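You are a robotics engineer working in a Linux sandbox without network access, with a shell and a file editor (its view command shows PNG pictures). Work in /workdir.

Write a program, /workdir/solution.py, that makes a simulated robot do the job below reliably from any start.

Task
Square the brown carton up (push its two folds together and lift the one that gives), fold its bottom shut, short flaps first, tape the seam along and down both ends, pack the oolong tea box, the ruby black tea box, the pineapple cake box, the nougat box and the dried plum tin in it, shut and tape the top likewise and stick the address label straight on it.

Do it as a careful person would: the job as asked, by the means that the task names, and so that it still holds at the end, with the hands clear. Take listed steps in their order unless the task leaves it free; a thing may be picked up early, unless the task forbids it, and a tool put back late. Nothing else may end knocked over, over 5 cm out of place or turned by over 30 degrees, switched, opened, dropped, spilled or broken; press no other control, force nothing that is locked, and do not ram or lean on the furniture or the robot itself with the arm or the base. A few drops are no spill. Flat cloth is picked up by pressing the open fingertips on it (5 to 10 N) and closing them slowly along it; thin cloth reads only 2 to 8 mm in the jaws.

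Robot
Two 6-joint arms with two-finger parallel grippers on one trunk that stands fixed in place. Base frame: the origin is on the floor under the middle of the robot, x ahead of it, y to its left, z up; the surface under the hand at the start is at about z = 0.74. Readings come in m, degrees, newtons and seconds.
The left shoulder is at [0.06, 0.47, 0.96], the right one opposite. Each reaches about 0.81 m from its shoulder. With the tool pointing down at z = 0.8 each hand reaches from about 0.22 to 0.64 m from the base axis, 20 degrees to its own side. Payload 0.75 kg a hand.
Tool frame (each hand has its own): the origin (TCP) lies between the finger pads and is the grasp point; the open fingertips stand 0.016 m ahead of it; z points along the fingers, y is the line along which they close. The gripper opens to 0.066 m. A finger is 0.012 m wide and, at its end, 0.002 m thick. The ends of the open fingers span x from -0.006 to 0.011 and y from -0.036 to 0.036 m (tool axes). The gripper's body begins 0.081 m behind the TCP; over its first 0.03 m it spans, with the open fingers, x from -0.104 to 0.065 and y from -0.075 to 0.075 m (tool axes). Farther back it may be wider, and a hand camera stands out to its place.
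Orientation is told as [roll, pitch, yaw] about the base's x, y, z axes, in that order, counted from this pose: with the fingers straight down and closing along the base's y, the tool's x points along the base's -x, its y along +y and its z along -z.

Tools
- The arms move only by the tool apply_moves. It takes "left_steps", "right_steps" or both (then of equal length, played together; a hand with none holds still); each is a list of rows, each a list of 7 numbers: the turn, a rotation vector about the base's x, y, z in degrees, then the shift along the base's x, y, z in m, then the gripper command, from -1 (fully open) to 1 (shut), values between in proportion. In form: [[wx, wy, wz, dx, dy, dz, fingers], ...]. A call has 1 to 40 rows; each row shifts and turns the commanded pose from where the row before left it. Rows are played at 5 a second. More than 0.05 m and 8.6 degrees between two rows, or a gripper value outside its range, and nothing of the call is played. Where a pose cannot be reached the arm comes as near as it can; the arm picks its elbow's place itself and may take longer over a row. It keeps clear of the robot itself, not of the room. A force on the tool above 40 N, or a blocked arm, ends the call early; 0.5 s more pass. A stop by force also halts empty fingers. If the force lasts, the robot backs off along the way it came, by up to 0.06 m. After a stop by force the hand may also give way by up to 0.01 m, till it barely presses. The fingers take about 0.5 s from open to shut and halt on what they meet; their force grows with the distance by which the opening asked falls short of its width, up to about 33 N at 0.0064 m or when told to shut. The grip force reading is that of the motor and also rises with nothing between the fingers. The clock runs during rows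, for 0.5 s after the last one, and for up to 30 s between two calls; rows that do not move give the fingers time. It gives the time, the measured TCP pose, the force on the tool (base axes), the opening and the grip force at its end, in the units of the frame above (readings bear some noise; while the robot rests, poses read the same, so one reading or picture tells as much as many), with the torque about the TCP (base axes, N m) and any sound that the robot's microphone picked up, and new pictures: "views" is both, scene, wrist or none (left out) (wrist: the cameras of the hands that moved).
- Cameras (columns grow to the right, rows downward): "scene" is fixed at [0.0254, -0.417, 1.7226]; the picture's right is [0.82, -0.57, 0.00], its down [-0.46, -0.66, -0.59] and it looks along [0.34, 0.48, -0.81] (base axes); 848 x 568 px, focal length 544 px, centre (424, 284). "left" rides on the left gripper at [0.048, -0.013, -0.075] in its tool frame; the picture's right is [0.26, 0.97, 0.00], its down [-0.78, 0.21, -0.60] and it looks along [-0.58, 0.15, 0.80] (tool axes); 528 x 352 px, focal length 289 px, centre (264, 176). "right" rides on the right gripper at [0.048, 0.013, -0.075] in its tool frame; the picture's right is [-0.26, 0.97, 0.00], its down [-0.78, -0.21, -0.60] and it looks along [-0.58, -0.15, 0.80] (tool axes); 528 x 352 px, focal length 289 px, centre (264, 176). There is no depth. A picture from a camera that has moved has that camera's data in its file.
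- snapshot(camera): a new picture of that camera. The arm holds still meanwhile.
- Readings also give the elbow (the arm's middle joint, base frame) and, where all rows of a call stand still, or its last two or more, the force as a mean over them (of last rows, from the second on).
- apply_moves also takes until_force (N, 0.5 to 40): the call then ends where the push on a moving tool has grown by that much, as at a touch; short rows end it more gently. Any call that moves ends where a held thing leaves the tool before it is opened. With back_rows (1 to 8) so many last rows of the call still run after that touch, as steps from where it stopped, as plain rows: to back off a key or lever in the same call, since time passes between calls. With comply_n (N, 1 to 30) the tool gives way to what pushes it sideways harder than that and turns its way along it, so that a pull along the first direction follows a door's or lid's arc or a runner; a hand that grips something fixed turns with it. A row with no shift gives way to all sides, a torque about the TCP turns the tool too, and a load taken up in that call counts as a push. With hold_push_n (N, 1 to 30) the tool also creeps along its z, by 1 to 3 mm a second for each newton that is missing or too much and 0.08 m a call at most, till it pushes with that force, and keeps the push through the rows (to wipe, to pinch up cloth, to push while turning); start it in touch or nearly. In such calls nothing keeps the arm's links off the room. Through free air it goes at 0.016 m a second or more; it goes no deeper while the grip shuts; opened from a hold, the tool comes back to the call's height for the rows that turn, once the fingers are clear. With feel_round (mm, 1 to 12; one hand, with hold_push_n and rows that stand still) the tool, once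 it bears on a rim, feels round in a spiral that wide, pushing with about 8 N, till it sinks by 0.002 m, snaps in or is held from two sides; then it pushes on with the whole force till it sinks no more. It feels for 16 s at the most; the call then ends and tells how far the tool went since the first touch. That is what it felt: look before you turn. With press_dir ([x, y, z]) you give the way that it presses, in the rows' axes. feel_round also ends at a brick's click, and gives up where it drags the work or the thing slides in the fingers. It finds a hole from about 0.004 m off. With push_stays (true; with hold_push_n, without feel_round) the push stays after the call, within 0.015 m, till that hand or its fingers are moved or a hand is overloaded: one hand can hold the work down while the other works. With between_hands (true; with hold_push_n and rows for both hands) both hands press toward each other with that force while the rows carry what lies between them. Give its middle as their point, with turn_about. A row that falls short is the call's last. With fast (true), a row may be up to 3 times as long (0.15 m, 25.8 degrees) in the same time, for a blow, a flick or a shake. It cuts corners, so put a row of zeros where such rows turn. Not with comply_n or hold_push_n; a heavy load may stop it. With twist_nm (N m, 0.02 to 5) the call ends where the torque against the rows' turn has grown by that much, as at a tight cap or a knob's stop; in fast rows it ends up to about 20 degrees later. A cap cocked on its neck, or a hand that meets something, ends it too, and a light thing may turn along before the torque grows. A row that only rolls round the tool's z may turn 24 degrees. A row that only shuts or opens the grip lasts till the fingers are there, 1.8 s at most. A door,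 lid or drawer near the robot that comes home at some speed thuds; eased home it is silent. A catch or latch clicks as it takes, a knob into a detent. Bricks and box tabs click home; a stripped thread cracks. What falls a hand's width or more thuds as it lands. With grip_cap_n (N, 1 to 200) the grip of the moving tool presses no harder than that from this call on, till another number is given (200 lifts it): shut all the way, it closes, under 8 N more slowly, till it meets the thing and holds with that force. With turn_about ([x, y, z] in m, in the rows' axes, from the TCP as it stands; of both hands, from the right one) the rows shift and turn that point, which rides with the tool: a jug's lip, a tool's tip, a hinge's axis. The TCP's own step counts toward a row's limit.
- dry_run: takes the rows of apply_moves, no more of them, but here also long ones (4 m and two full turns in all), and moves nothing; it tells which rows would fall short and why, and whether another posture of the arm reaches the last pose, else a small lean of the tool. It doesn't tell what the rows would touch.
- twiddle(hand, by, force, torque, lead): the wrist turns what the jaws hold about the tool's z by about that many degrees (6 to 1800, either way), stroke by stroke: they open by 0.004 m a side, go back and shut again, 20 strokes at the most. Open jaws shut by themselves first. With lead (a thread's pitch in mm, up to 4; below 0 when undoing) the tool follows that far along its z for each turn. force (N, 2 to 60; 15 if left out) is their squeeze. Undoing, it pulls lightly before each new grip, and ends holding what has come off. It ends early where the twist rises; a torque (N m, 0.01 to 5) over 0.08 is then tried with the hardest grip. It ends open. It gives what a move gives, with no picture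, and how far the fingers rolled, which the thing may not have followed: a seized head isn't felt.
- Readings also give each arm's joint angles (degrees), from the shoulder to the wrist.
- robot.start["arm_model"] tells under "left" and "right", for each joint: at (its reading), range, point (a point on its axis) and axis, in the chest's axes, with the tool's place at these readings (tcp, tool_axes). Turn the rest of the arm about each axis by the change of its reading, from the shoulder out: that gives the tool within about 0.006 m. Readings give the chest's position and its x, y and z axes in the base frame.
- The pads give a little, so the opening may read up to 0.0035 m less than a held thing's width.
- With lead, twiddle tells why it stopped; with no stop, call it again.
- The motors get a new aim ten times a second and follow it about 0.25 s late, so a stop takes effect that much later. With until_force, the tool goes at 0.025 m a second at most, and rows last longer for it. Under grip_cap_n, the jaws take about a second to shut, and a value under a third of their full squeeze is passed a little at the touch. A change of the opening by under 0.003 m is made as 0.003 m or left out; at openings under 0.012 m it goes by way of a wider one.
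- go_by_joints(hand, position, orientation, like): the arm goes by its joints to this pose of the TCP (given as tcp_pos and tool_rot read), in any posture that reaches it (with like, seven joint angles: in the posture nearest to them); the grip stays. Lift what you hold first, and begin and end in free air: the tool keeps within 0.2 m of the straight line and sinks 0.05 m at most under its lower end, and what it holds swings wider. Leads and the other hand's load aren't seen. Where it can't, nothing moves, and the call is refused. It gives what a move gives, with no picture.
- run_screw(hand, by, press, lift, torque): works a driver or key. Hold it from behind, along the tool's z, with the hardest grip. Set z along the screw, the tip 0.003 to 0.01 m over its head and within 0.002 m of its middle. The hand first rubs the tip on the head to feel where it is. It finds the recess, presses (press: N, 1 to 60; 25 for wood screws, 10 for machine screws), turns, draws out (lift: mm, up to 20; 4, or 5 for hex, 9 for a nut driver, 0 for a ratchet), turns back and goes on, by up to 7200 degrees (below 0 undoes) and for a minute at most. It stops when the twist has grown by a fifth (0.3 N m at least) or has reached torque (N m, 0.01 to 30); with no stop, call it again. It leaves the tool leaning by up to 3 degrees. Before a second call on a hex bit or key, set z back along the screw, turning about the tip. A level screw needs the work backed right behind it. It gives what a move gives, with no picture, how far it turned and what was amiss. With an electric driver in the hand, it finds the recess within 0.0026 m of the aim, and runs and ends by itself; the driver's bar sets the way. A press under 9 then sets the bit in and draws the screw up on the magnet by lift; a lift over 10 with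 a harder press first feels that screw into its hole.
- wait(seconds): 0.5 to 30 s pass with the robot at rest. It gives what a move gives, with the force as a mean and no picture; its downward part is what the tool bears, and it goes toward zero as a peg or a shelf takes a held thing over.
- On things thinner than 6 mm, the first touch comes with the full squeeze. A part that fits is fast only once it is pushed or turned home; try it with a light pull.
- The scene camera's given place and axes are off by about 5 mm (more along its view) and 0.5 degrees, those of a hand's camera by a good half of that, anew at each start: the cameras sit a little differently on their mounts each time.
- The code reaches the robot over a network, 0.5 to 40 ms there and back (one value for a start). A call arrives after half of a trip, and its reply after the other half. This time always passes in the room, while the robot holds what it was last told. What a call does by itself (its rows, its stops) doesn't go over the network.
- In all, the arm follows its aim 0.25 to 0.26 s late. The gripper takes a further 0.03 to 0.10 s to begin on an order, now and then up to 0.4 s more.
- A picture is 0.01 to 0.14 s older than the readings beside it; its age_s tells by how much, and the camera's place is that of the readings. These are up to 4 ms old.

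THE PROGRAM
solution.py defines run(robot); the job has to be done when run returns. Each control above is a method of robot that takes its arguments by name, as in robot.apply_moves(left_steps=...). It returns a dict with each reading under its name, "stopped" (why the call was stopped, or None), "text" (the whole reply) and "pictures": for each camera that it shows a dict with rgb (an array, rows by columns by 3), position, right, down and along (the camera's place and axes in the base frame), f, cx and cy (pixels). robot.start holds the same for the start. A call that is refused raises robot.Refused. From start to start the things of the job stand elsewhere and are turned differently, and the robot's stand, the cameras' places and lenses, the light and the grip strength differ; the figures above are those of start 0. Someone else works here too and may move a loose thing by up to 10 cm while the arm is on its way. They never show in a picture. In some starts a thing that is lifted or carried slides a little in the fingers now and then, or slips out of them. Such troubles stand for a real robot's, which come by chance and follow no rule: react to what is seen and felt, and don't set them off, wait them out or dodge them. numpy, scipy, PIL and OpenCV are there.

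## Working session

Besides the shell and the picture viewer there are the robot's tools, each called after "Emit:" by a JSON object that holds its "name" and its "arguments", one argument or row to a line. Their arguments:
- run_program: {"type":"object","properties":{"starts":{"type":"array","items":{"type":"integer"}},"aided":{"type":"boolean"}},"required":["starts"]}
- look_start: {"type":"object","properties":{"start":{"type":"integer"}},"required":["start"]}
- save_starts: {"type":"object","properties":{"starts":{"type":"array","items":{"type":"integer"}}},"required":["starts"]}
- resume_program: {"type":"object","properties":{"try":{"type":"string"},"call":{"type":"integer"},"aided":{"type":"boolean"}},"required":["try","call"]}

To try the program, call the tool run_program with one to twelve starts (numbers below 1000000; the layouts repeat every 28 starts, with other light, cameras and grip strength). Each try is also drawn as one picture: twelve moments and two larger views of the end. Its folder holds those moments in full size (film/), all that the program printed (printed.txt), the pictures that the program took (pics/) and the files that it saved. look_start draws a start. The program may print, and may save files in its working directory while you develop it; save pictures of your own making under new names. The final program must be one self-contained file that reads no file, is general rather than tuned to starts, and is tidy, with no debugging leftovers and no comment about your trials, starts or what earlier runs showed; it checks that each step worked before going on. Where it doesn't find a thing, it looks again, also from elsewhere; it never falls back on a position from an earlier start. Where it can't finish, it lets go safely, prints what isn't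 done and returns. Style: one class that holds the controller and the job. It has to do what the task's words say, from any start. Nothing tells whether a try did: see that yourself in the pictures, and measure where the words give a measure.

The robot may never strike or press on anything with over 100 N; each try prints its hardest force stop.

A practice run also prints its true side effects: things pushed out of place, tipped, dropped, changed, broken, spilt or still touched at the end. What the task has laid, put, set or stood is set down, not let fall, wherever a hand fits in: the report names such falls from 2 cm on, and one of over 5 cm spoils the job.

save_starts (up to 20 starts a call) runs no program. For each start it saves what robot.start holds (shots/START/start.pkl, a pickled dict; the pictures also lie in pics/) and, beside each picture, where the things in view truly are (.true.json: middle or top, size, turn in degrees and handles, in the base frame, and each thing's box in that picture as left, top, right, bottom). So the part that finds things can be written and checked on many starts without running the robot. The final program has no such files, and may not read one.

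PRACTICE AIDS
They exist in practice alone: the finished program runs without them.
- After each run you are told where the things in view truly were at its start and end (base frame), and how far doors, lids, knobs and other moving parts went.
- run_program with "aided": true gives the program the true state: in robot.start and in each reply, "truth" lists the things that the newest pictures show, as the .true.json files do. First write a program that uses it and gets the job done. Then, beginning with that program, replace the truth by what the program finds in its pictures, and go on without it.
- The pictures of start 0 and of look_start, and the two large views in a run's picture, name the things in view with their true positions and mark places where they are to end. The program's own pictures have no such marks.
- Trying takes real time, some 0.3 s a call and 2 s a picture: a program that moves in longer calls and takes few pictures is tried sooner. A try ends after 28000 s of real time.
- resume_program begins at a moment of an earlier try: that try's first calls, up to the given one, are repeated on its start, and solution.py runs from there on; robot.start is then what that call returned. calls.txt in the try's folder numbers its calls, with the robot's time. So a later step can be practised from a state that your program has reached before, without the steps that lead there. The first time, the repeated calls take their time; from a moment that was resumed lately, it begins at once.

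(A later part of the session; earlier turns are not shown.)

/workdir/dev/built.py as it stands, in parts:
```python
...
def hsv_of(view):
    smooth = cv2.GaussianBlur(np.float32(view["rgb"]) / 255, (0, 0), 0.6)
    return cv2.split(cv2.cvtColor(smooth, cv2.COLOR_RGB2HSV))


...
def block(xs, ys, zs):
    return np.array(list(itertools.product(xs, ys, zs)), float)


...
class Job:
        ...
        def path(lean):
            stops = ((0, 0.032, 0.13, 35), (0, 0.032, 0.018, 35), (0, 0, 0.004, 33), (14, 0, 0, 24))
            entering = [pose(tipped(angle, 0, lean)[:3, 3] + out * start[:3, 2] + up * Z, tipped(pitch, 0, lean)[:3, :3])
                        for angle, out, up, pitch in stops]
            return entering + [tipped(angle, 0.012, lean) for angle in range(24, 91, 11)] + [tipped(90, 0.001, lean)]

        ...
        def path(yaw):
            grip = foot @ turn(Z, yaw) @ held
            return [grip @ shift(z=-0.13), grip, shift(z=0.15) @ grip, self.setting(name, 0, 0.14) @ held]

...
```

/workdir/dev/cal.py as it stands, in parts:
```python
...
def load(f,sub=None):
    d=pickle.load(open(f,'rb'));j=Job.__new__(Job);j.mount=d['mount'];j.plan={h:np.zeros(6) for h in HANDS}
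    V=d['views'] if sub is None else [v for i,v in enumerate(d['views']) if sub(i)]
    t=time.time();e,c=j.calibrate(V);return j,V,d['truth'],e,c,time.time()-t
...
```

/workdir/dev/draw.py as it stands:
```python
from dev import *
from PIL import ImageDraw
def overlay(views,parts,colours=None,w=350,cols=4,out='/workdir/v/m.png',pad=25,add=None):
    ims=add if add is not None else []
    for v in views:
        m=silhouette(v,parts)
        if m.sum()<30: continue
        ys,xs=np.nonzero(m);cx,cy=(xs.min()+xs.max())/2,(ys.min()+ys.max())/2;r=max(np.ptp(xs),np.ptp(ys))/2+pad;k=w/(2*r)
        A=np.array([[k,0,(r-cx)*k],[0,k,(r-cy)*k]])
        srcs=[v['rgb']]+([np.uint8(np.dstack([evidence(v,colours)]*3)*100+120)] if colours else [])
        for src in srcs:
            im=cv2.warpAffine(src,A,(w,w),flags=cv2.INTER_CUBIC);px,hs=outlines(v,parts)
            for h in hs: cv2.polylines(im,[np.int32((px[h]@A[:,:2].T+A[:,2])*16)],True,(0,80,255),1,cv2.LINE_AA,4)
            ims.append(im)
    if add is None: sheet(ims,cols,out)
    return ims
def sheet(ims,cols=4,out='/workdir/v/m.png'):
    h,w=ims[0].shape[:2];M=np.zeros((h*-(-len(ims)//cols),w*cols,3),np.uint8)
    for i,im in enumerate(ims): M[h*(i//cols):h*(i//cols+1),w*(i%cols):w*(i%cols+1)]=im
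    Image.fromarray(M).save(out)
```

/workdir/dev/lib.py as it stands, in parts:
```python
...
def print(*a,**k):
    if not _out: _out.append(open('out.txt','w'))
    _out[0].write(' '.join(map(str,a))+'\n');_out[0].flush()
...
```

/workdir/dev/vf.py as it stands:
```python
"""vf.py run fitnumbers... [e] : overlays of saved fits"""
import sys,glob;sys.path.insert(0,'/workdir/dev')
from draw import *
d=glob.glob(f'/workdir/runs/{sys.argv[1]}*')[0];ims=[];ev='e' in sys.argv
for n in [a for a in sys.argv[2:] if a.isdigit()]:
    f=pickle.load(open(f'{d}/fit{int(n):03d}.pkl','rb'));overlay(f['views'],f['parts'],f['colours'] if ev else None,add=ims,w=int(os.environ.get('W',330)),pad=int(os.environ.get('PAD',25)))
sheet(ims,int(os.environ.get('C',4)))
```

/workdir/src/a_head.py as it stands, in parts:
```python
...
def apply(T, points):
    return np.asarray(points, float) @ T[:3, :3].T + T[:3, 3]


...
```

View /workdir/v/m.png

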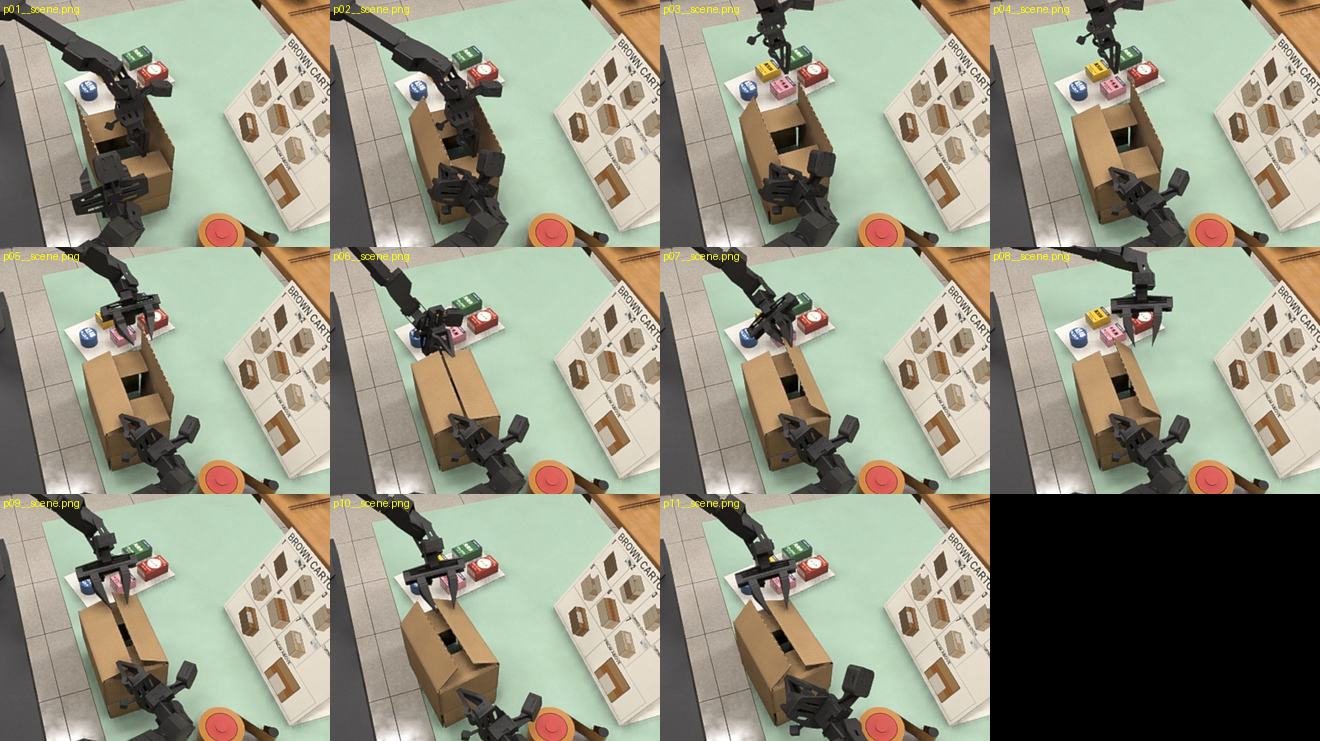

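```bash
cd /workdir && grep -v "heard\|sound" runs/093_start16/out.txt | cut -c1-170 | head -32; grep -v "open_out" runs/093_start2/out.txt | cut -c1-170 | tr '\n' '~' | sed 's/~  \[\([0-9]*\)\] !! heard:/ [\1]/g' | tr '~' '\n' | sed -n 12,70p
```

```text
   fit1 card n21 (422,207,0) q0.82 sd(0,0,0)
       lw=2 
   fit2 table n21 (213) q0.17 sd(0)
   fit3 scarlet n21 (341,-176,1,3) q0.88 sd(0,0,0,0)
SAVED ready call 34
   fit4 card n3 (421,207,0,3) q0.84 sd(0,0,0,0)
       Kw=178 rw=2 
[41] 98s approach l:(399,333,793) e(0,2,3) r(0,-1,0) F(1,0,3) w0 r:(399,-70,805) e(-3,3,11) r(1,-1,0) F(2,1,2) w0 
   fit5 card n3 (422,208,0,3) q0.78 sd(1,0,0,0)
       carton(420,205,742,-90,0) 
[47] 102s open_out l:(401,330,761) e(1,-2,1) r(0,0,0) F(-5,2,5) w0 r:(402,-73,766) e(0,0,1) r(0,0,0) F(-3,-4,2) w0 
[48] 104s open_out l:(402,326,760) e(5,9,5) r(0,-1,1) F(-9,18,22) w0 r:(403,-60,766) e(2,-1,0) r(0,0,0) F(3,5,-2) w0 
[49] 106s open_out l:(402,319,761) e(8,22,0) r(2,-1,3) F(-3,29,-1) w0 r:(412,-61,770) e(15,-33,-16) r(-4,1,-1) F(-2,-32,-1) w0 
[50] 107s open_out l:(402,318,762) e(8,21,1) r(1,-1,3) F(-2,26,-2) w0 r:(414,-58,797) e(20,-31,-11) r(-3,1,-2) F(-1,-27,0) w0 
[51] 108s open_out l:(402,318,762) e(8,20,1) r(1,-1,3) F(-5,26,0) w0 r:(415,-44,835) e(24,-25,4) r(-2,0,-2) F(-2,-26,8) w0 
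[52] 109s open_out l:(404,318,763) e(7,20,-1) r(1,-1,3) F(-5,25,-2) w0 r:(416,-28,860) e(27,-21,10) r(-1,-1,-2) F(-5,-29,16) w0 
[53] 110s open_out l:(404,318,763) e(7,19,-1) r(1,-1,2) F(4,17,-2) w0 r:(414,-9,879) e(27,-16,17) r(0,-2,-2) F(0,-20,14) w0 
[54] 111s open_out l:(400,315,769) e(3,12,-3) r(1,0,2) F(4,13,-5) w0 r:(410,10,895) e(25,-11,24) r(1,-2,-2) F(-1,-16,15) w0 
[55] 113s open_out l:(401,235,774) e(2,7,-2) r(0,0,1) F(-3,11,2) w0 r:(401,-38,907) e(10,2,24) r(2,-2,0) F(3,1,11) w0 
[56] 114s open_out l:(402,231,771) e(1,5,-3) r(0,0,1) F(-5,8,3) w0 r:(403,-31,909) e(7,1,17) r(1,-1,0) F(-5,-9,12) w0 
[57] 115s open_out l:(403,229,774) e(3,3,-1) r(0,0,1) F(-2,5,1) w0 r:(404,-7,912) e(7,3,17) r(2,-1,0) F(-3,-7,10) w0 
[58] 117s open_out l:(401,230,774) e(0,2,0) r(-1,0,1) F(-2,3,2) w0 r:(403,17,910) e(7,1,18) r(2,-2,0) F(-2,-5,10) w0 
[59] 118s open_out l:(399,229,773) e(-2,2,-2) r(0,0,1) F(4,2,-5) w0 r:(403,-8,912) e(6,3,17) r(2,-1,0) F(4,6,7) w0 
[60] 118s open_out l:(397,229,768) e(-4,1,-4) r(0,0,0) F(1,1,-6) w0 r:(404,-33,910) e(6,1,16) r(2,-1,0) F(4,4,6) w0 
[61] 119s open_out l:(398,238,768) e(-3,-2,-1) r(0,0,0) F(3,-2,-4) w0 r:(404,-48,906) e(5,4,20) r(2,-1,0) F(1,1,9) w0 
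[62] 121s open_out l:(399,319,767) e(-2,1,1) r(0,0,0) F(4,2,-2) w0 r:(410,-2,882) e(10,-5,8) r(0,-1,-1) F(-4,-12,8) w0 
[63] 122s open_out l:(401,320,760) e(1,1,2) r(-1,-1,0) F(-5,7,6) w0 r:(409,-17,869) e(9,-3,7) r(0,-1,0) F(6,3,2) w0 
[64] 123s open_out l:(401,320,760) e(1,0,2) r(-1,0,1) F(0,2,13) w0 r:(407,-37,845) e(6,-4,2) r(0,0,0) F(5,6,-1) w0 
[65] 126s open_out l:(397,333,895) e(-1,1,1) r(0,0,0) F(0,0,-4) w0 r:(404,-59,963) e(3,1,1) r(0,0,0) F(0,-1,-3) w0 
   fit6 card n3 (431,200,0,35) q0.74 sd(0,0,0,0)
       carton(430,199,742,-90,0) Kw=146 lw=34 rw=34 
SAVED opened call 71
       carton(486,137,742,-94,0) Kw=134 rw=46 
SAVED opened call 71
   fit7 card n2 (390,23,0,50,3,3,0,0) q0.79 sd(1,1,0,1,1,2,1,1)
       carton(326,65,868,-90,91) Kw=130 lw=50 rw=50 
SAVED stood call 82
   fit8 card n3 (387,40,2,90,-1,-4,2,-2) q0.72 sd(0,1,0,0,1,1,1,1)
       carton(304,38,866,-89,90) Kw=89 lbf=-4 lw=91 rw=91 
SAVED square call 99
       Kw=91 lbf=105 lw=89 rbf=101 rw=89 
SAVED short call 109
   fit9 card n2 (388,35,2,95,91,95,94,90) q0.70 sd(0,1,0,1,11,5,3,11)
       carton(306,31,866,-88,90) Kbf=90 Kw=88 fbf=90 lbf=90 lw=92 rbf=90 
SAVED folded call 131
   fit10 scarlet n2 (388,-240,4,-1) q0.67 sd(1,1,0,2)
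   fit11 scarlet n2 (388,-242,4,-2) q0.77 sd(1,0,0,1)
   fit12 red n3 (-29,-2,-19,-9) q0.33 sd(0,0,0,1)
       rw=92 
   in hand (111,-39,216)
       GUN (19,-211,966) phi=46 bank=1 skew=3 | b=-27 p=-0.6 in(117,-35,216) [155] rip [156] rip [157] rip [158] snap
   fit13 card n2 (392,-122,-2,91,92,95,94,90) q0.67 sd(1,1,0,1,3,6,6,6)
       carton(311,-121,866,-92,90) GUN (-18,-202,989) phi=44 bank=2 skew=0 | b=-27 p=-1.1 in(117,-37,216)
   fit14 red n3 (-32,-1,-16,-10) q0.29 sd(0,0,0,0)
       GUN (-1,-202,988) phi=44 bank=1 skew=3 | b=-27 p=-0.9 in(117,-37,216)
   in hand (119,-36,208)
       GUN (1,-202,988) phi=44 bank=1 skew=3 | b=-26 p=-0.9 in(116,-37,216) [176] rip [179] rip [181] snap, rip [182] rip, rip [183] rip, rip, rip [198] snap
   fit15 card n2 (371,39,-3,92,92,95,92,90) q0.69 sd(0,1,0,1,6,6,4,6)
       carton(291,41,866,-93,90) GUN (41,-222,965) phi=50 bank=4 skew=1 | b=-26 p=-6.7 in(112,-60,214)
   taped [1.   0.85 0.  ]
   fit16 red n3 (-26,-6,-27,-7) q0.23 sd(1,0,1,1)
       GUN (15,-224,963) phi=51 bank=4 skew=4 | b=-26 p=-6.5 in(110,-59,215)
   in hand (103,-58,225)
       GUN (15,-224,963) phi=51 bank=4 skew=4 | b=-26 p=-6.5 in(110,-59,215) [215] rip [216] rip [217] snap [225] rip [226] rip, rip [227] rip [228] snap
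   fit17 card n2 (369,33,-3,92,92,95,92,90) q0.66 sd(0,1,0,1,6,6,5,6)
       carton(289,34,866,-93,90) GUN (33,-188,1000) phi=40 bank=1 skew=0 | b=-23 p=-1.5 in(102,-39,223)
   taped [1.   0.85 0.  ]
   fit18 red n3 (-23,-3,-42,-7) q0.27 sd(1,0,1,1)
       GUN (8,-199,999) phi=41 bank=1 skew=3 | b=-23 p=-1.9 in(101,-40,224)
   in hand (97,-47,246)
       GUN (8,-199,998) phi=41 bank=1 skew=3 | b=-23 p=-1.9 in(101,-40,224) [253] rip [254] rip [255] rip [256] snap
   fit19 card n2 (372,24,-2,92,92,95,91,90) q0.75 sd(0,1,0,1,6,6,4,6)
       carton(292,26,866,-93,90) GUN (18,-204,1000) phi=44 bank=-0 skew=-2 | b=-23 p=-2.8 in(100,-44,224)
   taped [1.   0.85 0.  ]
   fit20 red n3 (-16,-4,-43,-3) q0.28 sd(1,0,1,1)
       GUN (-6,-218,1002) phi=44 bank=-1 skew=1 | b=-23 p=-2.5 in(101,-43,224)
   in hand (70,-50,255)
       GUN (-6,-218,1002) phi=44 bank=-1 skew=1 | b=-23 p=-2.5 in(101,-43,224)
   fit21 card n2 (371,18,-3,92,92,95,92,90) q0.69 sd(0,1,0,1,6,6,5,6)
       carton(292,19,866,-93,90) GUN (-12,-190,1007) phi=42 bank=-5 skew=-8 | b=-23 p=-1.4 in(102,-38,226)
   taped [1.   0.85 0.  ]
FAILED taped Trouble('the tape does not cover the seam and both ends') line [1243]
       GUN (-12,-190,1007) phi=42 bank=-5 skew=-8 | b=-23 p=-1.4 in(102,-38,226)
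```

View /workdir/runs/093_start16/film.png

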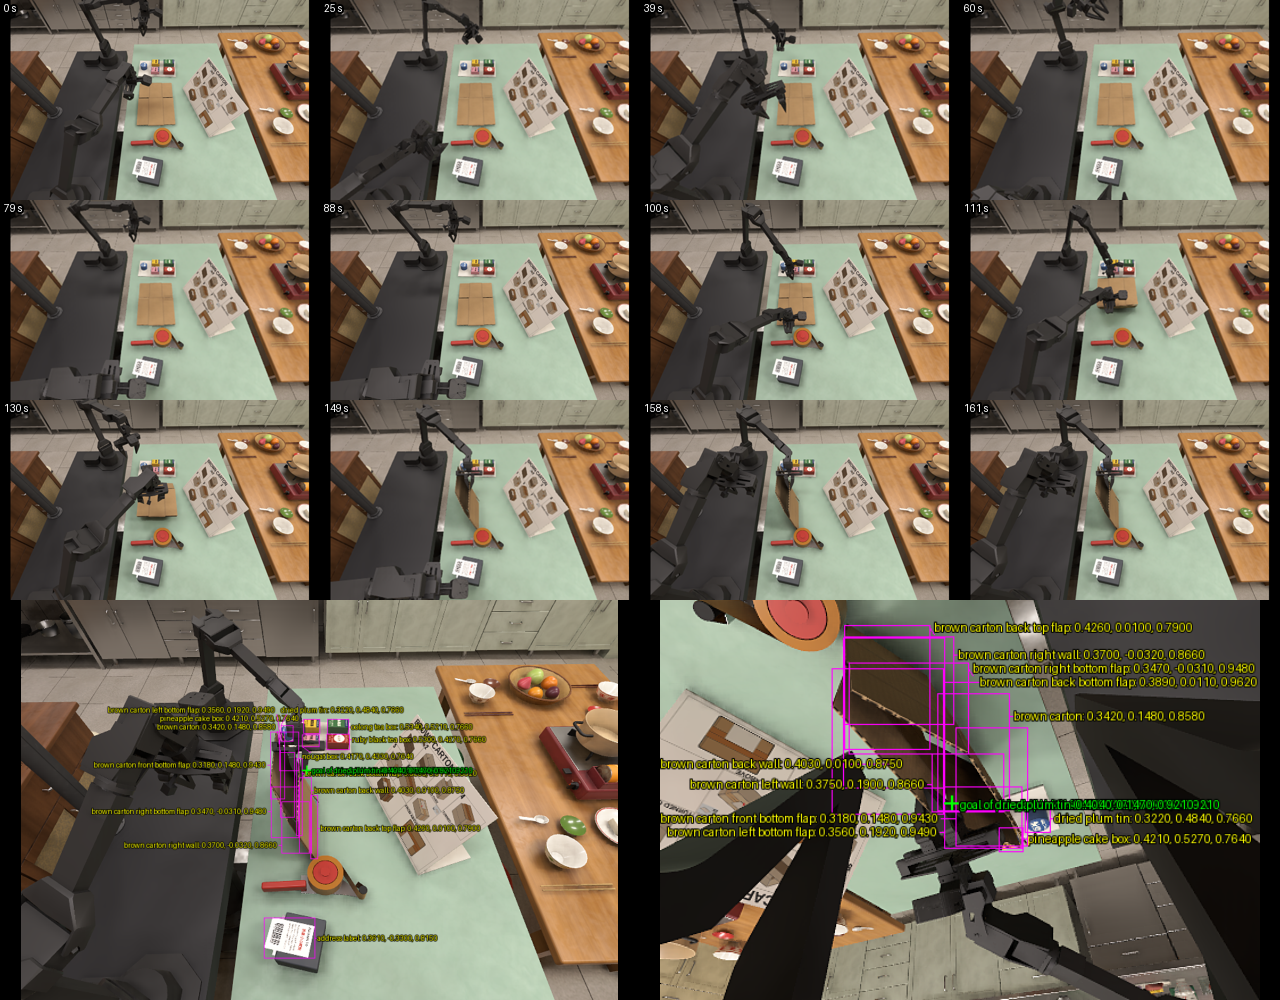

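```bash
cd /workdir && python3 - <<'P'
import pickle,numpy as np,sys
sys.path.insert(0,'dev')
from draw import *
ims=[]
for k in(1,2,4):
    d=pickle.load(open(f'runs/093_start2/taped{k}.pkl','rb'))
    print([(v['camera'],np.round(v['pose'][:3,3],2)) for v in d['views']])
    overlay(d['views'],[apply(d['box'],block((-.078,.078),(-.113,.113),(.74,.9185)))],add=ims,w=330,pad=40)
for f in('11_*',):
    pass
sheet(ims,3)
P
ls runs/093_start2/film; for s in $(seq 0 27); do python3 -c "
import json;print($s,json.load(open('/workdir/shots/$s/pics/000_scene.json'))['position'],end='; ')"; done
```

```text
[('left', array([0.25, 0.25, 1.21])), ('scene', array([-0.28, -0.92,  2.22])), ('left', array([0.23, 0.3 , 1.06]))]
[('left', array([0.25, 0.25, 1.21])), ('scene', array([-0.28, -0.92,  2.22])), ('left', array([0.23, 0.3 , 1.07]))]
[('left', array([0.25, 0.25, 1.21])), ('scene', array([-0.28, -0.92,  2.22])), ('left', array([0.23, 0.29, 1.07]))]
00_0s.png
01_60s.png
02_98s.png
03_145s.png
04_195s.png
05_268s.png
06_300s.png
07_381s.png
08_432s.png
09_462s.png
10_517s.png
11_556s.png
0 [0.0254, -0.417, 1.7226]; 1 [0.2839, -0.7746, 1.523]; 2 [-0.2846, -0.9284, 2.2227]; 3 [0.0509, 1.4374, 1.7733]; 4 [-0.0432, 1.1913, 1.9885]; 5 [0.3491, -0.8393, 1.3781]; 6 [0.1696, -0.8881, 1.4903]; 7 [0.2327, 0.0727, 1.857]; 8 [0.1346, -0.6755, 1.5811]; 9 [0.2634, -0.5412, 1.6818]; 10 [-0.2325, 0.9168, 2.2365]; 11 [-0.5435, -0.5602, 2.3249]; 12 [0.4652, 0.6829, 1.6973]; 13 [-0.4001, 1.6381, 2.3083]; 14 [-0.0791, 1.3291, 1.8926]; 15 [-0.6458, -0.7654, 2.162]; 16 [0.4308, -0.5024, 1.6735]; 17 [-0.2735, 1.2876, 1.7695]; 18 [0.1903, 0.5469, 1.7622]; 19 [0.2639, -0.7246, 1.5328]; 20 [-0.2226, -1.6294, 2.2934]; 21 [0.3668, 0.8517, 1.4083]; 22 [0.4231, -0.5317, 1.6797]; 23 [-0.031, 0.8509, 1.4153]; 24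 [-0.2002, 1.3629, 1.9383]; 25 [0.1927, -0.8366, 1.5314]; 26 [-0.1819, -0.8111, 2.2298]; 27 [0.4362, -0.4857, 1.6775]; 
```

View /workdir/v/m.png

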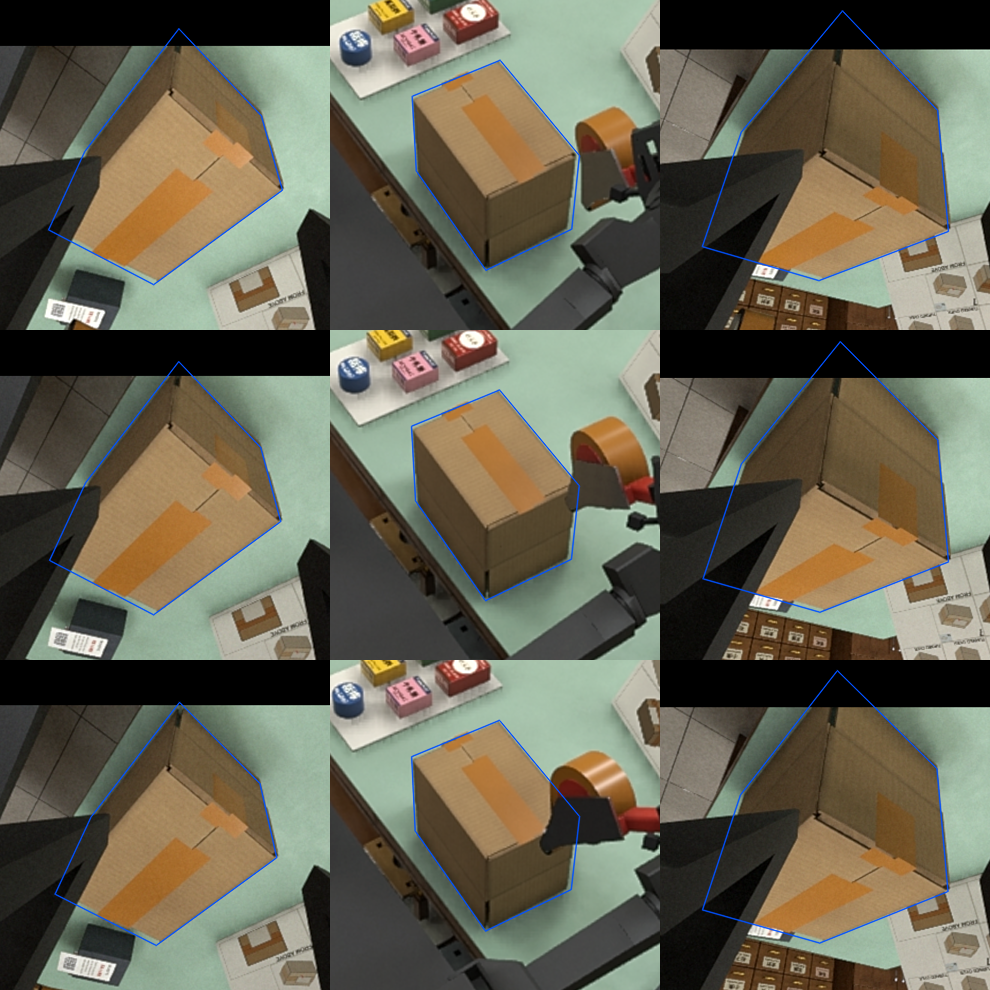

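View /workdir/runs/093_start2/film.png

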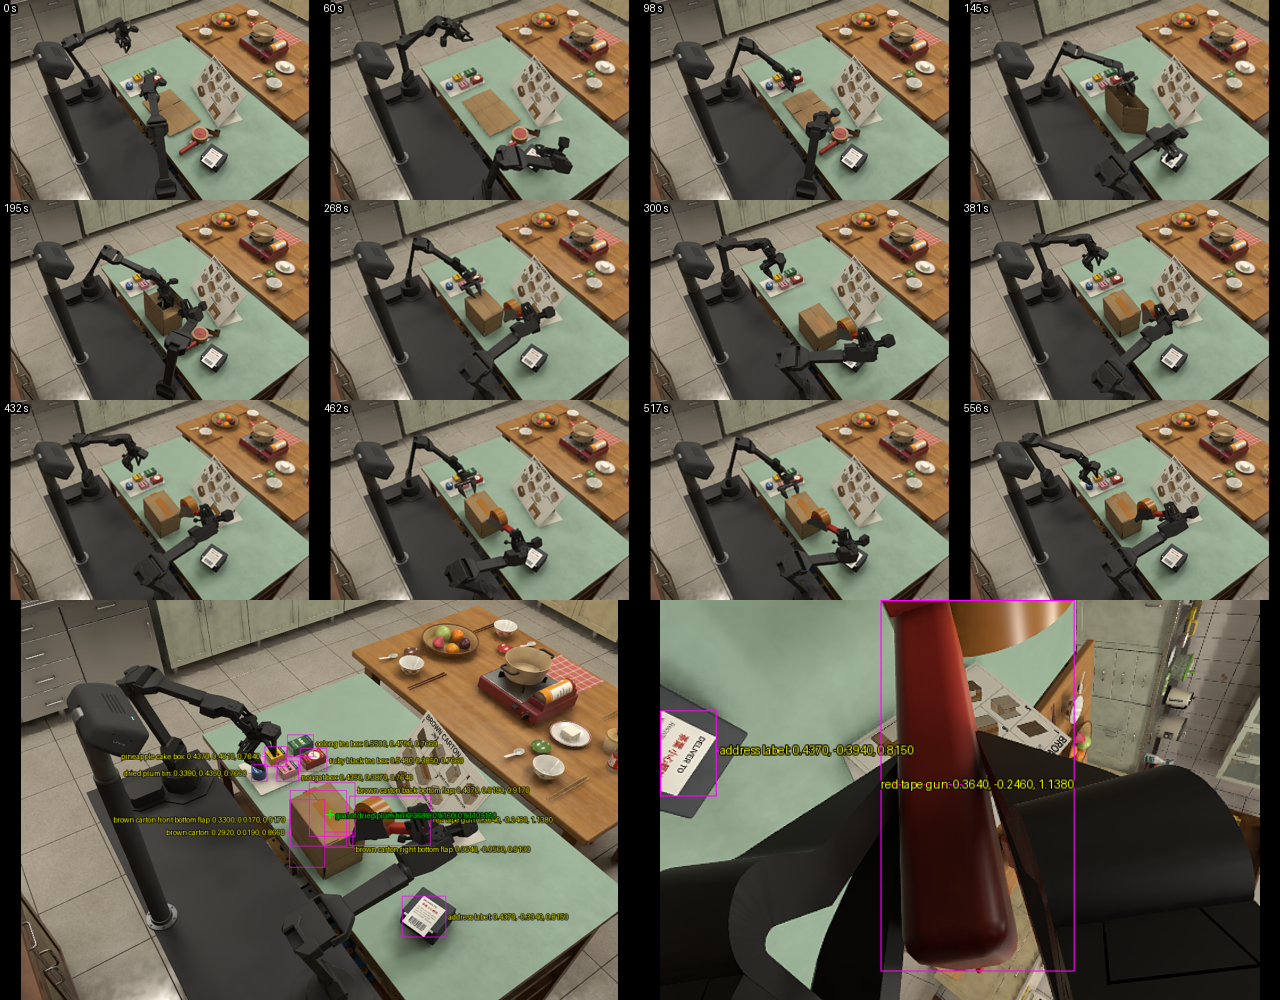

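```bash
cd /workdir && W=220 C=6 python3 dev/vf.py 093_start2 12 14 16 18 20 e
```

```text
Traceback (most recent call last):
  File "/workdir/dev/vf.py", line 6, in <module>
    f=pickle.load(open(f'{d}/fit{int(n):03d}.pkl','rb'));overlay(f['views'],f['parts'],f['colours'] if ev else None,add=ims,w=int(os.environ.get('W',330)),pad=int(os.environ.get('PAD',25)))
                  ~~~~^^^^^^^^^^^^^^^^^^^^^^^^^^^^^^^^^
FileNotFoundError: [Errno 2] No such file or directory: '/workdir/runs/093_start24/fit012.pkl'
```

View /workdir/v/m.png

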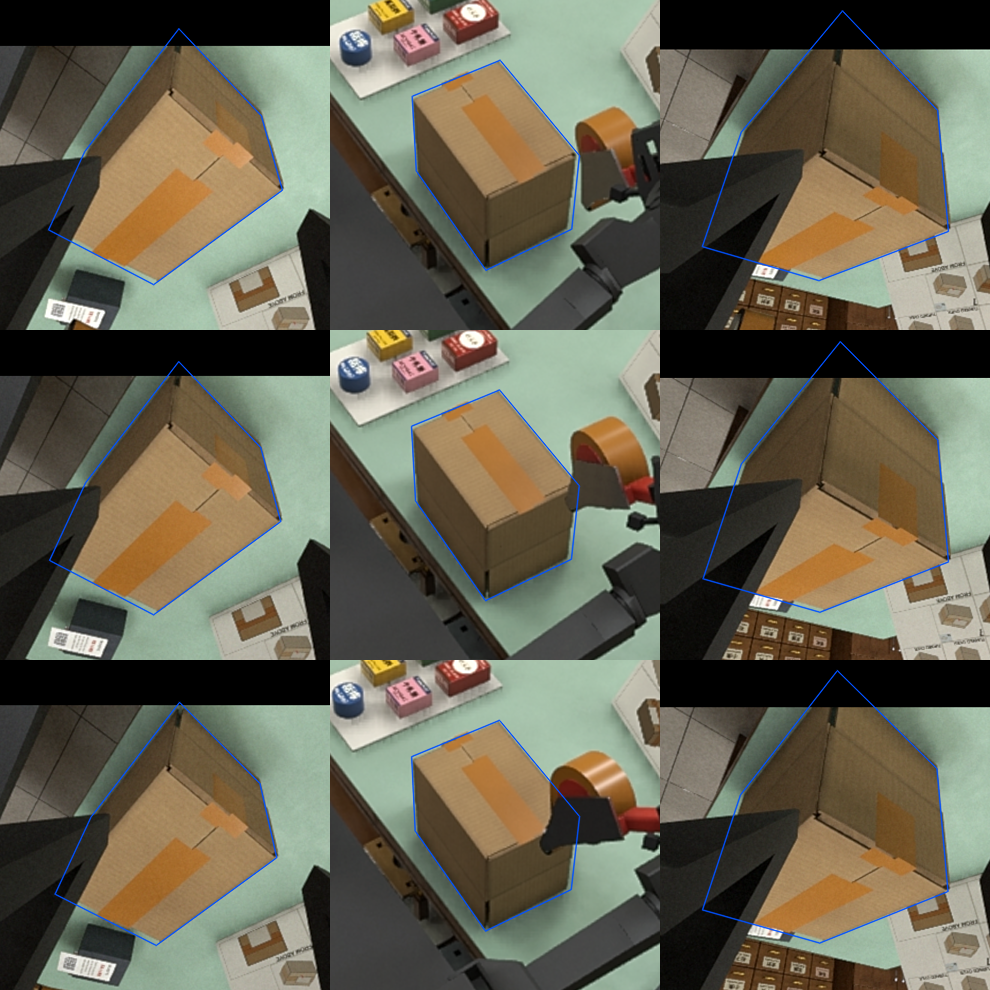

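```bash
cd /workdir && sed -i "s#d=glob.glob(f'/workdir/runs/{sys.argv\[1\]}\*')\[0\]#d=sorted(glob.glob(f'/workdir/runs/{sys.argv[1]}*'),key=len)[0]#" dev/vf.py && W=300 C=4 python3 dev/vf.py 093_start2 12 14 16 20
```

```text
(no output)
```

View /workdir/v/m.png

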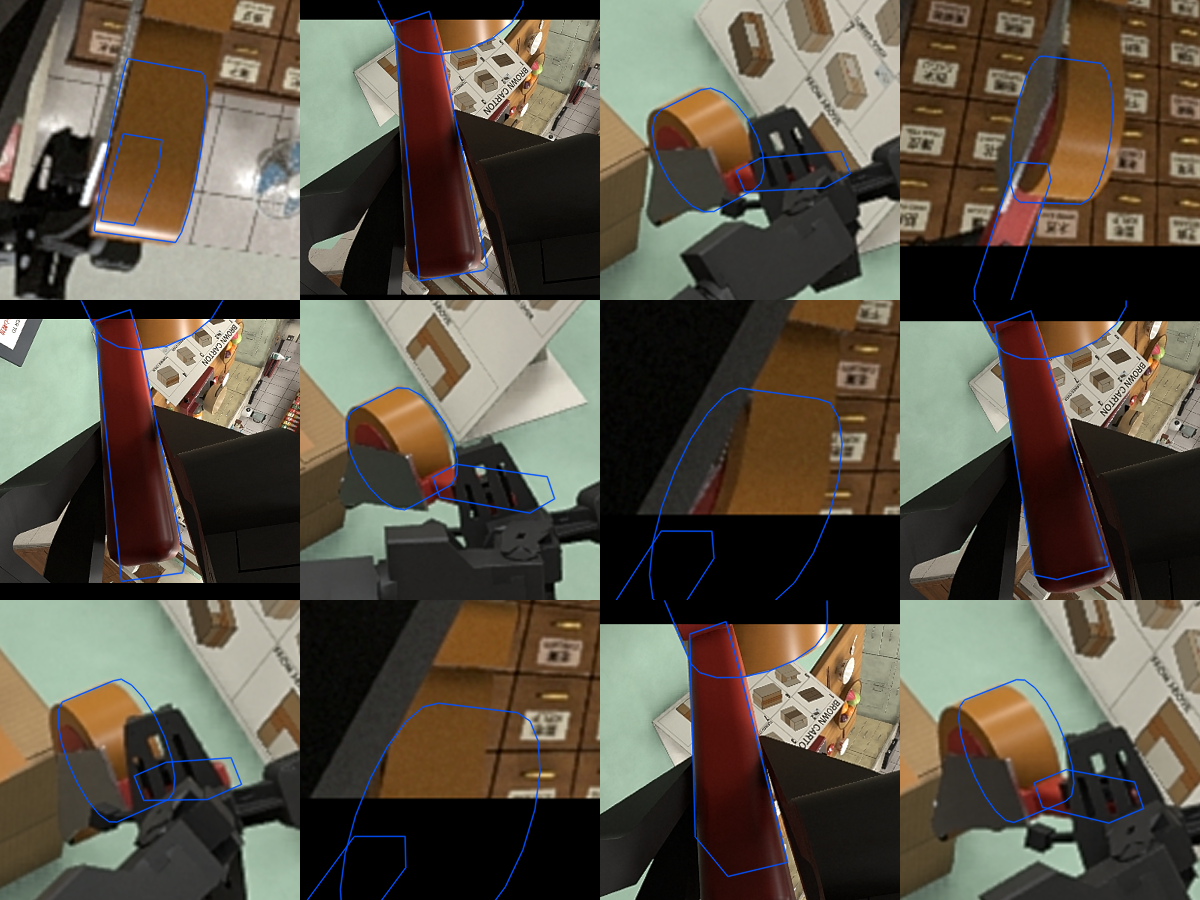

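```bash
cd /workdir && cat > dev/calls.py <<'P'
"""calls.py run first last : compact readings"""
import sys,re
t=open(f'/workdir/runs/{sys.argv[1]}/log.txt').read().split('--- ')[1:]
for c in t:
    n=int(c.split()[0])
    if not int(sys.argv[2])<=n<=int(sys.argv[3]) or 'snapshot' in c[:20]: continue
    g=lambda k,s=1:'('+','.join(str(round(float(x)*s)) for x in re.search(k+r': \[?(.*?)\]?\n',c).group(1).split(','))+')'
    print(n,g('time_s'),*[f"{h[0]}:{g(h+'_tcp_pos',1000)} r{g(h+'_tool_rot')} F{g(h+'_force')} w{g(h+'_gripper_width',1000)}" for h in sys.argv[4:] or('left','right')],*re.findall('heard:(.*)',c))
P
python3 dev/calls.py 093_start2 168 232
```

```text
172 (302) l:(343,-52,990) r(46,-35,-97) F(-1,4,1) w(20) r:(364,-478,1183) r(52,-16,-26) F(-2,0,-6) w(22)
173 (305) l:(344,-52,942) r(49,-36,-99) F(-2,3,11) w(19) r:(365,-478,1184) r(52,-16,-26) F(-3,0,-7) w(22)
174 (310) l:(344,-52,942) r(49,-36,-99) F(0,1,13) w(19) r:(384,-30,1114) r(25,-28,-17) F(-4,-6,-9) w(22)
175 (310) l:(344,-52,942) r(49,-36,-99) F(-1,2,13) w(19) r:(387,-30,1111) r(24,-28,-18) F(-3,-6,-8) w(22)
176 (312) l:(344,-53,942) r(49,-36,-99) F(0,0,12) w(19) r:(381,-26,1120) r(9,-29,-10) F(-4,-6,-10) w(23)  rip
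177 (315) l:(344,-53,942) r(49,-36,-99) F(0,2,13) w(19) r:(389,-58,1147) r(17,-28,-14) F(4,13,2) w(23)
178 (318) l:(344,-53,942) r(49,-36,-99) F(1,2,12) w(19) r:(390,-98,1147) r(27,-25,-19) F(4,8,0) w(23)
179 (321) l:(344,-53,942) r(49,-36,-99) F(0,2,12) w(19) r:(382,-147,1128) r(39,-21,-25) F(4,9,0) w(23)  rip
180 (323) l:(344,-53,942) r(49,-36,-99) F(-1,2,13) w(19) r:(378,-209,1122) r(44,-20,-27) F(3,4,4) w(23)
181 (326) l:(344,-53,942) r(49,-36,-99) F(-1,2,12) w(19) r:(369,-279,1111) r(49,-18,-28) F(4,2,3) w(23)  snap, rip
182 (329) l:(344,-53,942) r(49,-36,-99) F(0,2,13) w(19) r:(363,-373,1086) r(60,-14,-30) F(0,2,2) w(23)  rip, rip
183 (333) l:(344,-53,942) r(49,-36,-99) F(1,3,12) w(19) r:(361,-445,1070) r(64,-13,-31) F(-2,3,-5) w(22)  rip, rip, rip
184 (334) l:(344,-53,942) r(49,-36,-99) F(0,3,13) w(19) r:(357,-458,1068) r(70,-10,-32) F(2,1,-2) w(22)
185 (341) l:(386,25,879) r(0,-55,-94) F(0,0,2) w(66) r:(356,-458,1067) r(70,-9,-32) F(0,1,-2) w(22)
186 (342) l:(388,0,882) r(0,-56,-94) F(-4,4,1) w(66) r:(356,-458,1067) r(70,-9,-32) F(0,1,-3) w(22)
187 (344) l:(397,7,879) r(1,-55,-94) F(-1,15,1) w(66) r:(360,-442,1053) r(74,-10,-34) F(-1,-14,0) w(23)
188 (348) l:(383,169,878) r(0,-55,-92) F(5,8,-4) w(66) r:(359,-281,1048) r(74,-9,-32) F(-4,-12,-3) w(23)
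189 (350) l:(382,170,878) r(1,-55,-92) F(4,7,-3) w(66) r:(358,-278,1064) r(73,-9,-31) F(1,-9,-8) w(23)
190 (351) l:(383,170,878) r(1,-55,-93) F(4,9,-4) w(66) r:(356,-279,1039) r(73,-10,-31) F(0,-11,-1) w(23)
191 (353) l:(383,171,878) r(1,-55,-93) F(4,8,-3) w(66) r:(359,-280,1016) r(74,-9,-32) F(0,-11,1) w(23)
192 (357) l:(382,171,878) r(1,-55,-93) F(1,8,-3) w(66) r:(356,-275,1062) r(73,-10,-31) F(1,-11,-7) w(23)
193 (359) l:(382,171,878) r(1,-55,-93) F(3,10,-3) w(66) r:(354,-275,1038) r(73,-10,-31) F(0,-11,-1) w(24)
194 (360) l:(382,171,878) r(1,-55,-93) F(2,10,-2) w(66) r:(357,-278,1016) r(74,-9,-32) F(-1,-10,2) w(24)
195 (364) l:(382,172,879) r(1,-55,-93) F(2,10,-3) w(66) r:(358,-273,1062) r(73,-10,-32) F(0,-11,-7) w(24)
196 (366) l:(382,172,879) r(1,-55,-93) F(2,11,-3) w(66) r:(352,-273,1036) r(73,-10,-31) F(0,-11,-2) w(24)
197 (368) l:(382,172,879) r(1,-55,-93) F(2,9,-2) w(66) r:(356,-274,1016) r(73,-10,-32) F(0,-10,-1) w(24)
198 (372) l:(382,171,880) r(1,-55,-93) F(1,8,-1) w(66) r:(357,-190,1089) r(41,-23,-23) F(-3,-11,-2) w(23)  snap
199 (374) l:(378,165,882) r(1,-56,-93) F(2,0,-1) w(66) r:(358,-249,1068) r(56,-15,-27) F(4,3,-3) w(23)
200 (377) l:(378,203,990) r(0,-55,-93) F(-1,-1,-3) w(66) r:(370,-318,1172) r(51,-17,-26) F(-3,0,-8) w(23)
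201 (380) l:(288,207,1142) r(3,-8,-65) F(-3,3,-3) w(66) r:(371,-319,1173) r(51,-17,-26) F(-2,0,-8) w(23)
202 (381) l:(288,208,1143) r(3,-8,-65) F(-2,2,-4) w(66) r:(371,-319,1174) r(51,-17,-26) F(-2,0,-8) w(23)
205 (383) l:(280,247,1018) r(7,-23,-63) F(3,-3,1) w(66) r:(371,-319,1174) r(51,-17,-26) F(-3,-1,-7) w(23)
207 (384) l:(280,248,1017) r(7,-23,-63) F(3,-3,1) w(66) r:(341,-318,1171) r(50,-17,-28) F(4,-1,-1) w(23)
212 (387) l:(324,112,991) r(47,-35,-99) F(-2,3,0) w(20) r:(341,-318,1171) r(50,-17,-28) F(4,0,-1) w(23)
213 (390) l:(328,107,943) r(50,-36,-101) F(-2,4,14) w(19) r:(341,-318,1171) r(50,-17,-28) F(3,0,-1) w(23)
214 (392) l:(328,107,943) r(50,-36,-101) F(-1,3,15) w(19) r:(349,-129,1147) r(55,-11,-26) F(-4,-3,-6) w(23)
215 (394) l:(328,107,943) r(50,-36,-101) F(-1,2,14) w(19) r:(350,-131,1121) r(47,-15,-25) F(-2,-3,2) w(22)  rip
216 (397) l:(328,107,943) r(50,-36,-101) F(-1,2,15) w(19) r:(338,-226,1090) r(56,-10,-26) F(4,4,3) w(22)  rip
217 (402) l:(328,107,943) r(50,-36,-101) F(0,2,16) w(19) r:(333,-296,1067) r(60,-10,-26) F(4,1,-2) w(22)  snap
218 (403) l:(328,107,943) r(50,-36,-101) F(-2,3,15) w(19) r:(335,-310,1071) r(72,-5,-28) F(0,1,-1) w(22)
219 (410) l:(370,185,883) r(0,-56,-95) F(0,0,2) w(66) r:(334,-310,1069) r(72,-5,-28) F(-1,1,-3) w(22)
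220 (411) l:(371,160,884) r(0,-56,-95) F(-4,2,2) w(66) r:(334,-310,1069) r(72,-5,-28) F(-1,0,-4) w(22)
221 (413) l:(371,160,884) r(0,-56,-95) F(-2,2,2) w(66) r:(334,-283,1056) r(73,-5,-28) F(1,-1,-2) w(22)
222 (414) l:(381,161,883) r(0,-56,-92) F(-3,1,2) w(66) r:(364,-283,1056) r(74,-4,-25) F(-3,1,-5) w(22)
223 (416) l:(382,161,883) r(0,-56,-92) F(-2,1,2) w(66) r:(364,-284,1072) r(73,-4,-25) F(1,0,-7) w(22)
224 (418) l:(382,161,883) r(0,-56,-92) F(-2,1,2) w(66) r:(366,-284,1052) r(74,-4,-26) F(0,0,2) w(22)
225 (420) l:(382,161,883) r(0,-56,-92) F(-2,1,2) w(66) r:(367,-284,1032) r(76,-3,-27) F(1,-1,4) w(22)  rip
226 (424) l:(383,161,883) r(0,-56,-92) F(-1,0,2) w(66) r:(362,-184,1116) r(45,-15,-22) F(-2,-2,4) w(23)  rip, rip
227 (426) l:(383,161,883) r(0,-56,-92) F(-3,1,1) w(66) r:(365,-256,1085) r(56,-10,-23) F(4,3,2) w(23)  rip
228 (429) l:(380,205,991) r(0,-55,-92) F(1,-2,-2) w(66) r:(375,-326,1182) r(55,-12,-22) F(-3,0,-8) w(22)  snap
229 (432) l:(286,206,1145) r(3,-9,-65) F(-2,3,-3) w(66) r:(375,-326,1183) r(55,-12,-22) F(-2,1,-7) w(22)
230 (433) l:(285,205,1146) r(3,-8,-65) F(-3,3,-4) w(66) r:(375,-326,1184) r(55,-12,-22) F(-4,1,-7) w(22)
```

```bash
cd /workdir && cat > /tmp/t3.py <<'P'
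import sys,glob;sys.path.insert(0,'/workdir/dev')
from draw import *
ims=[]
for f in ['093_start1/fit015','093_start2/fit012','093_start9/fit012','093_start2/fit020']:
    d=pickle.load(open(f'/workdir/runs/{f}.pkl','rb'));v=d['views'][1]
    rgb=v['rgb'];h,s,val=hsv_of(v)
    g=np.uint8(255*(rgb/255.)**.55)
    m=((h+14)%360<26)&(s>.4)&(val>.04)
    ims+=[g,np.uint8(np.dstack([m*255,(s*255),val*255]))]
sheet(ims,2)
P
python3 /tmp/t3.py
```

```text
(no output)
```

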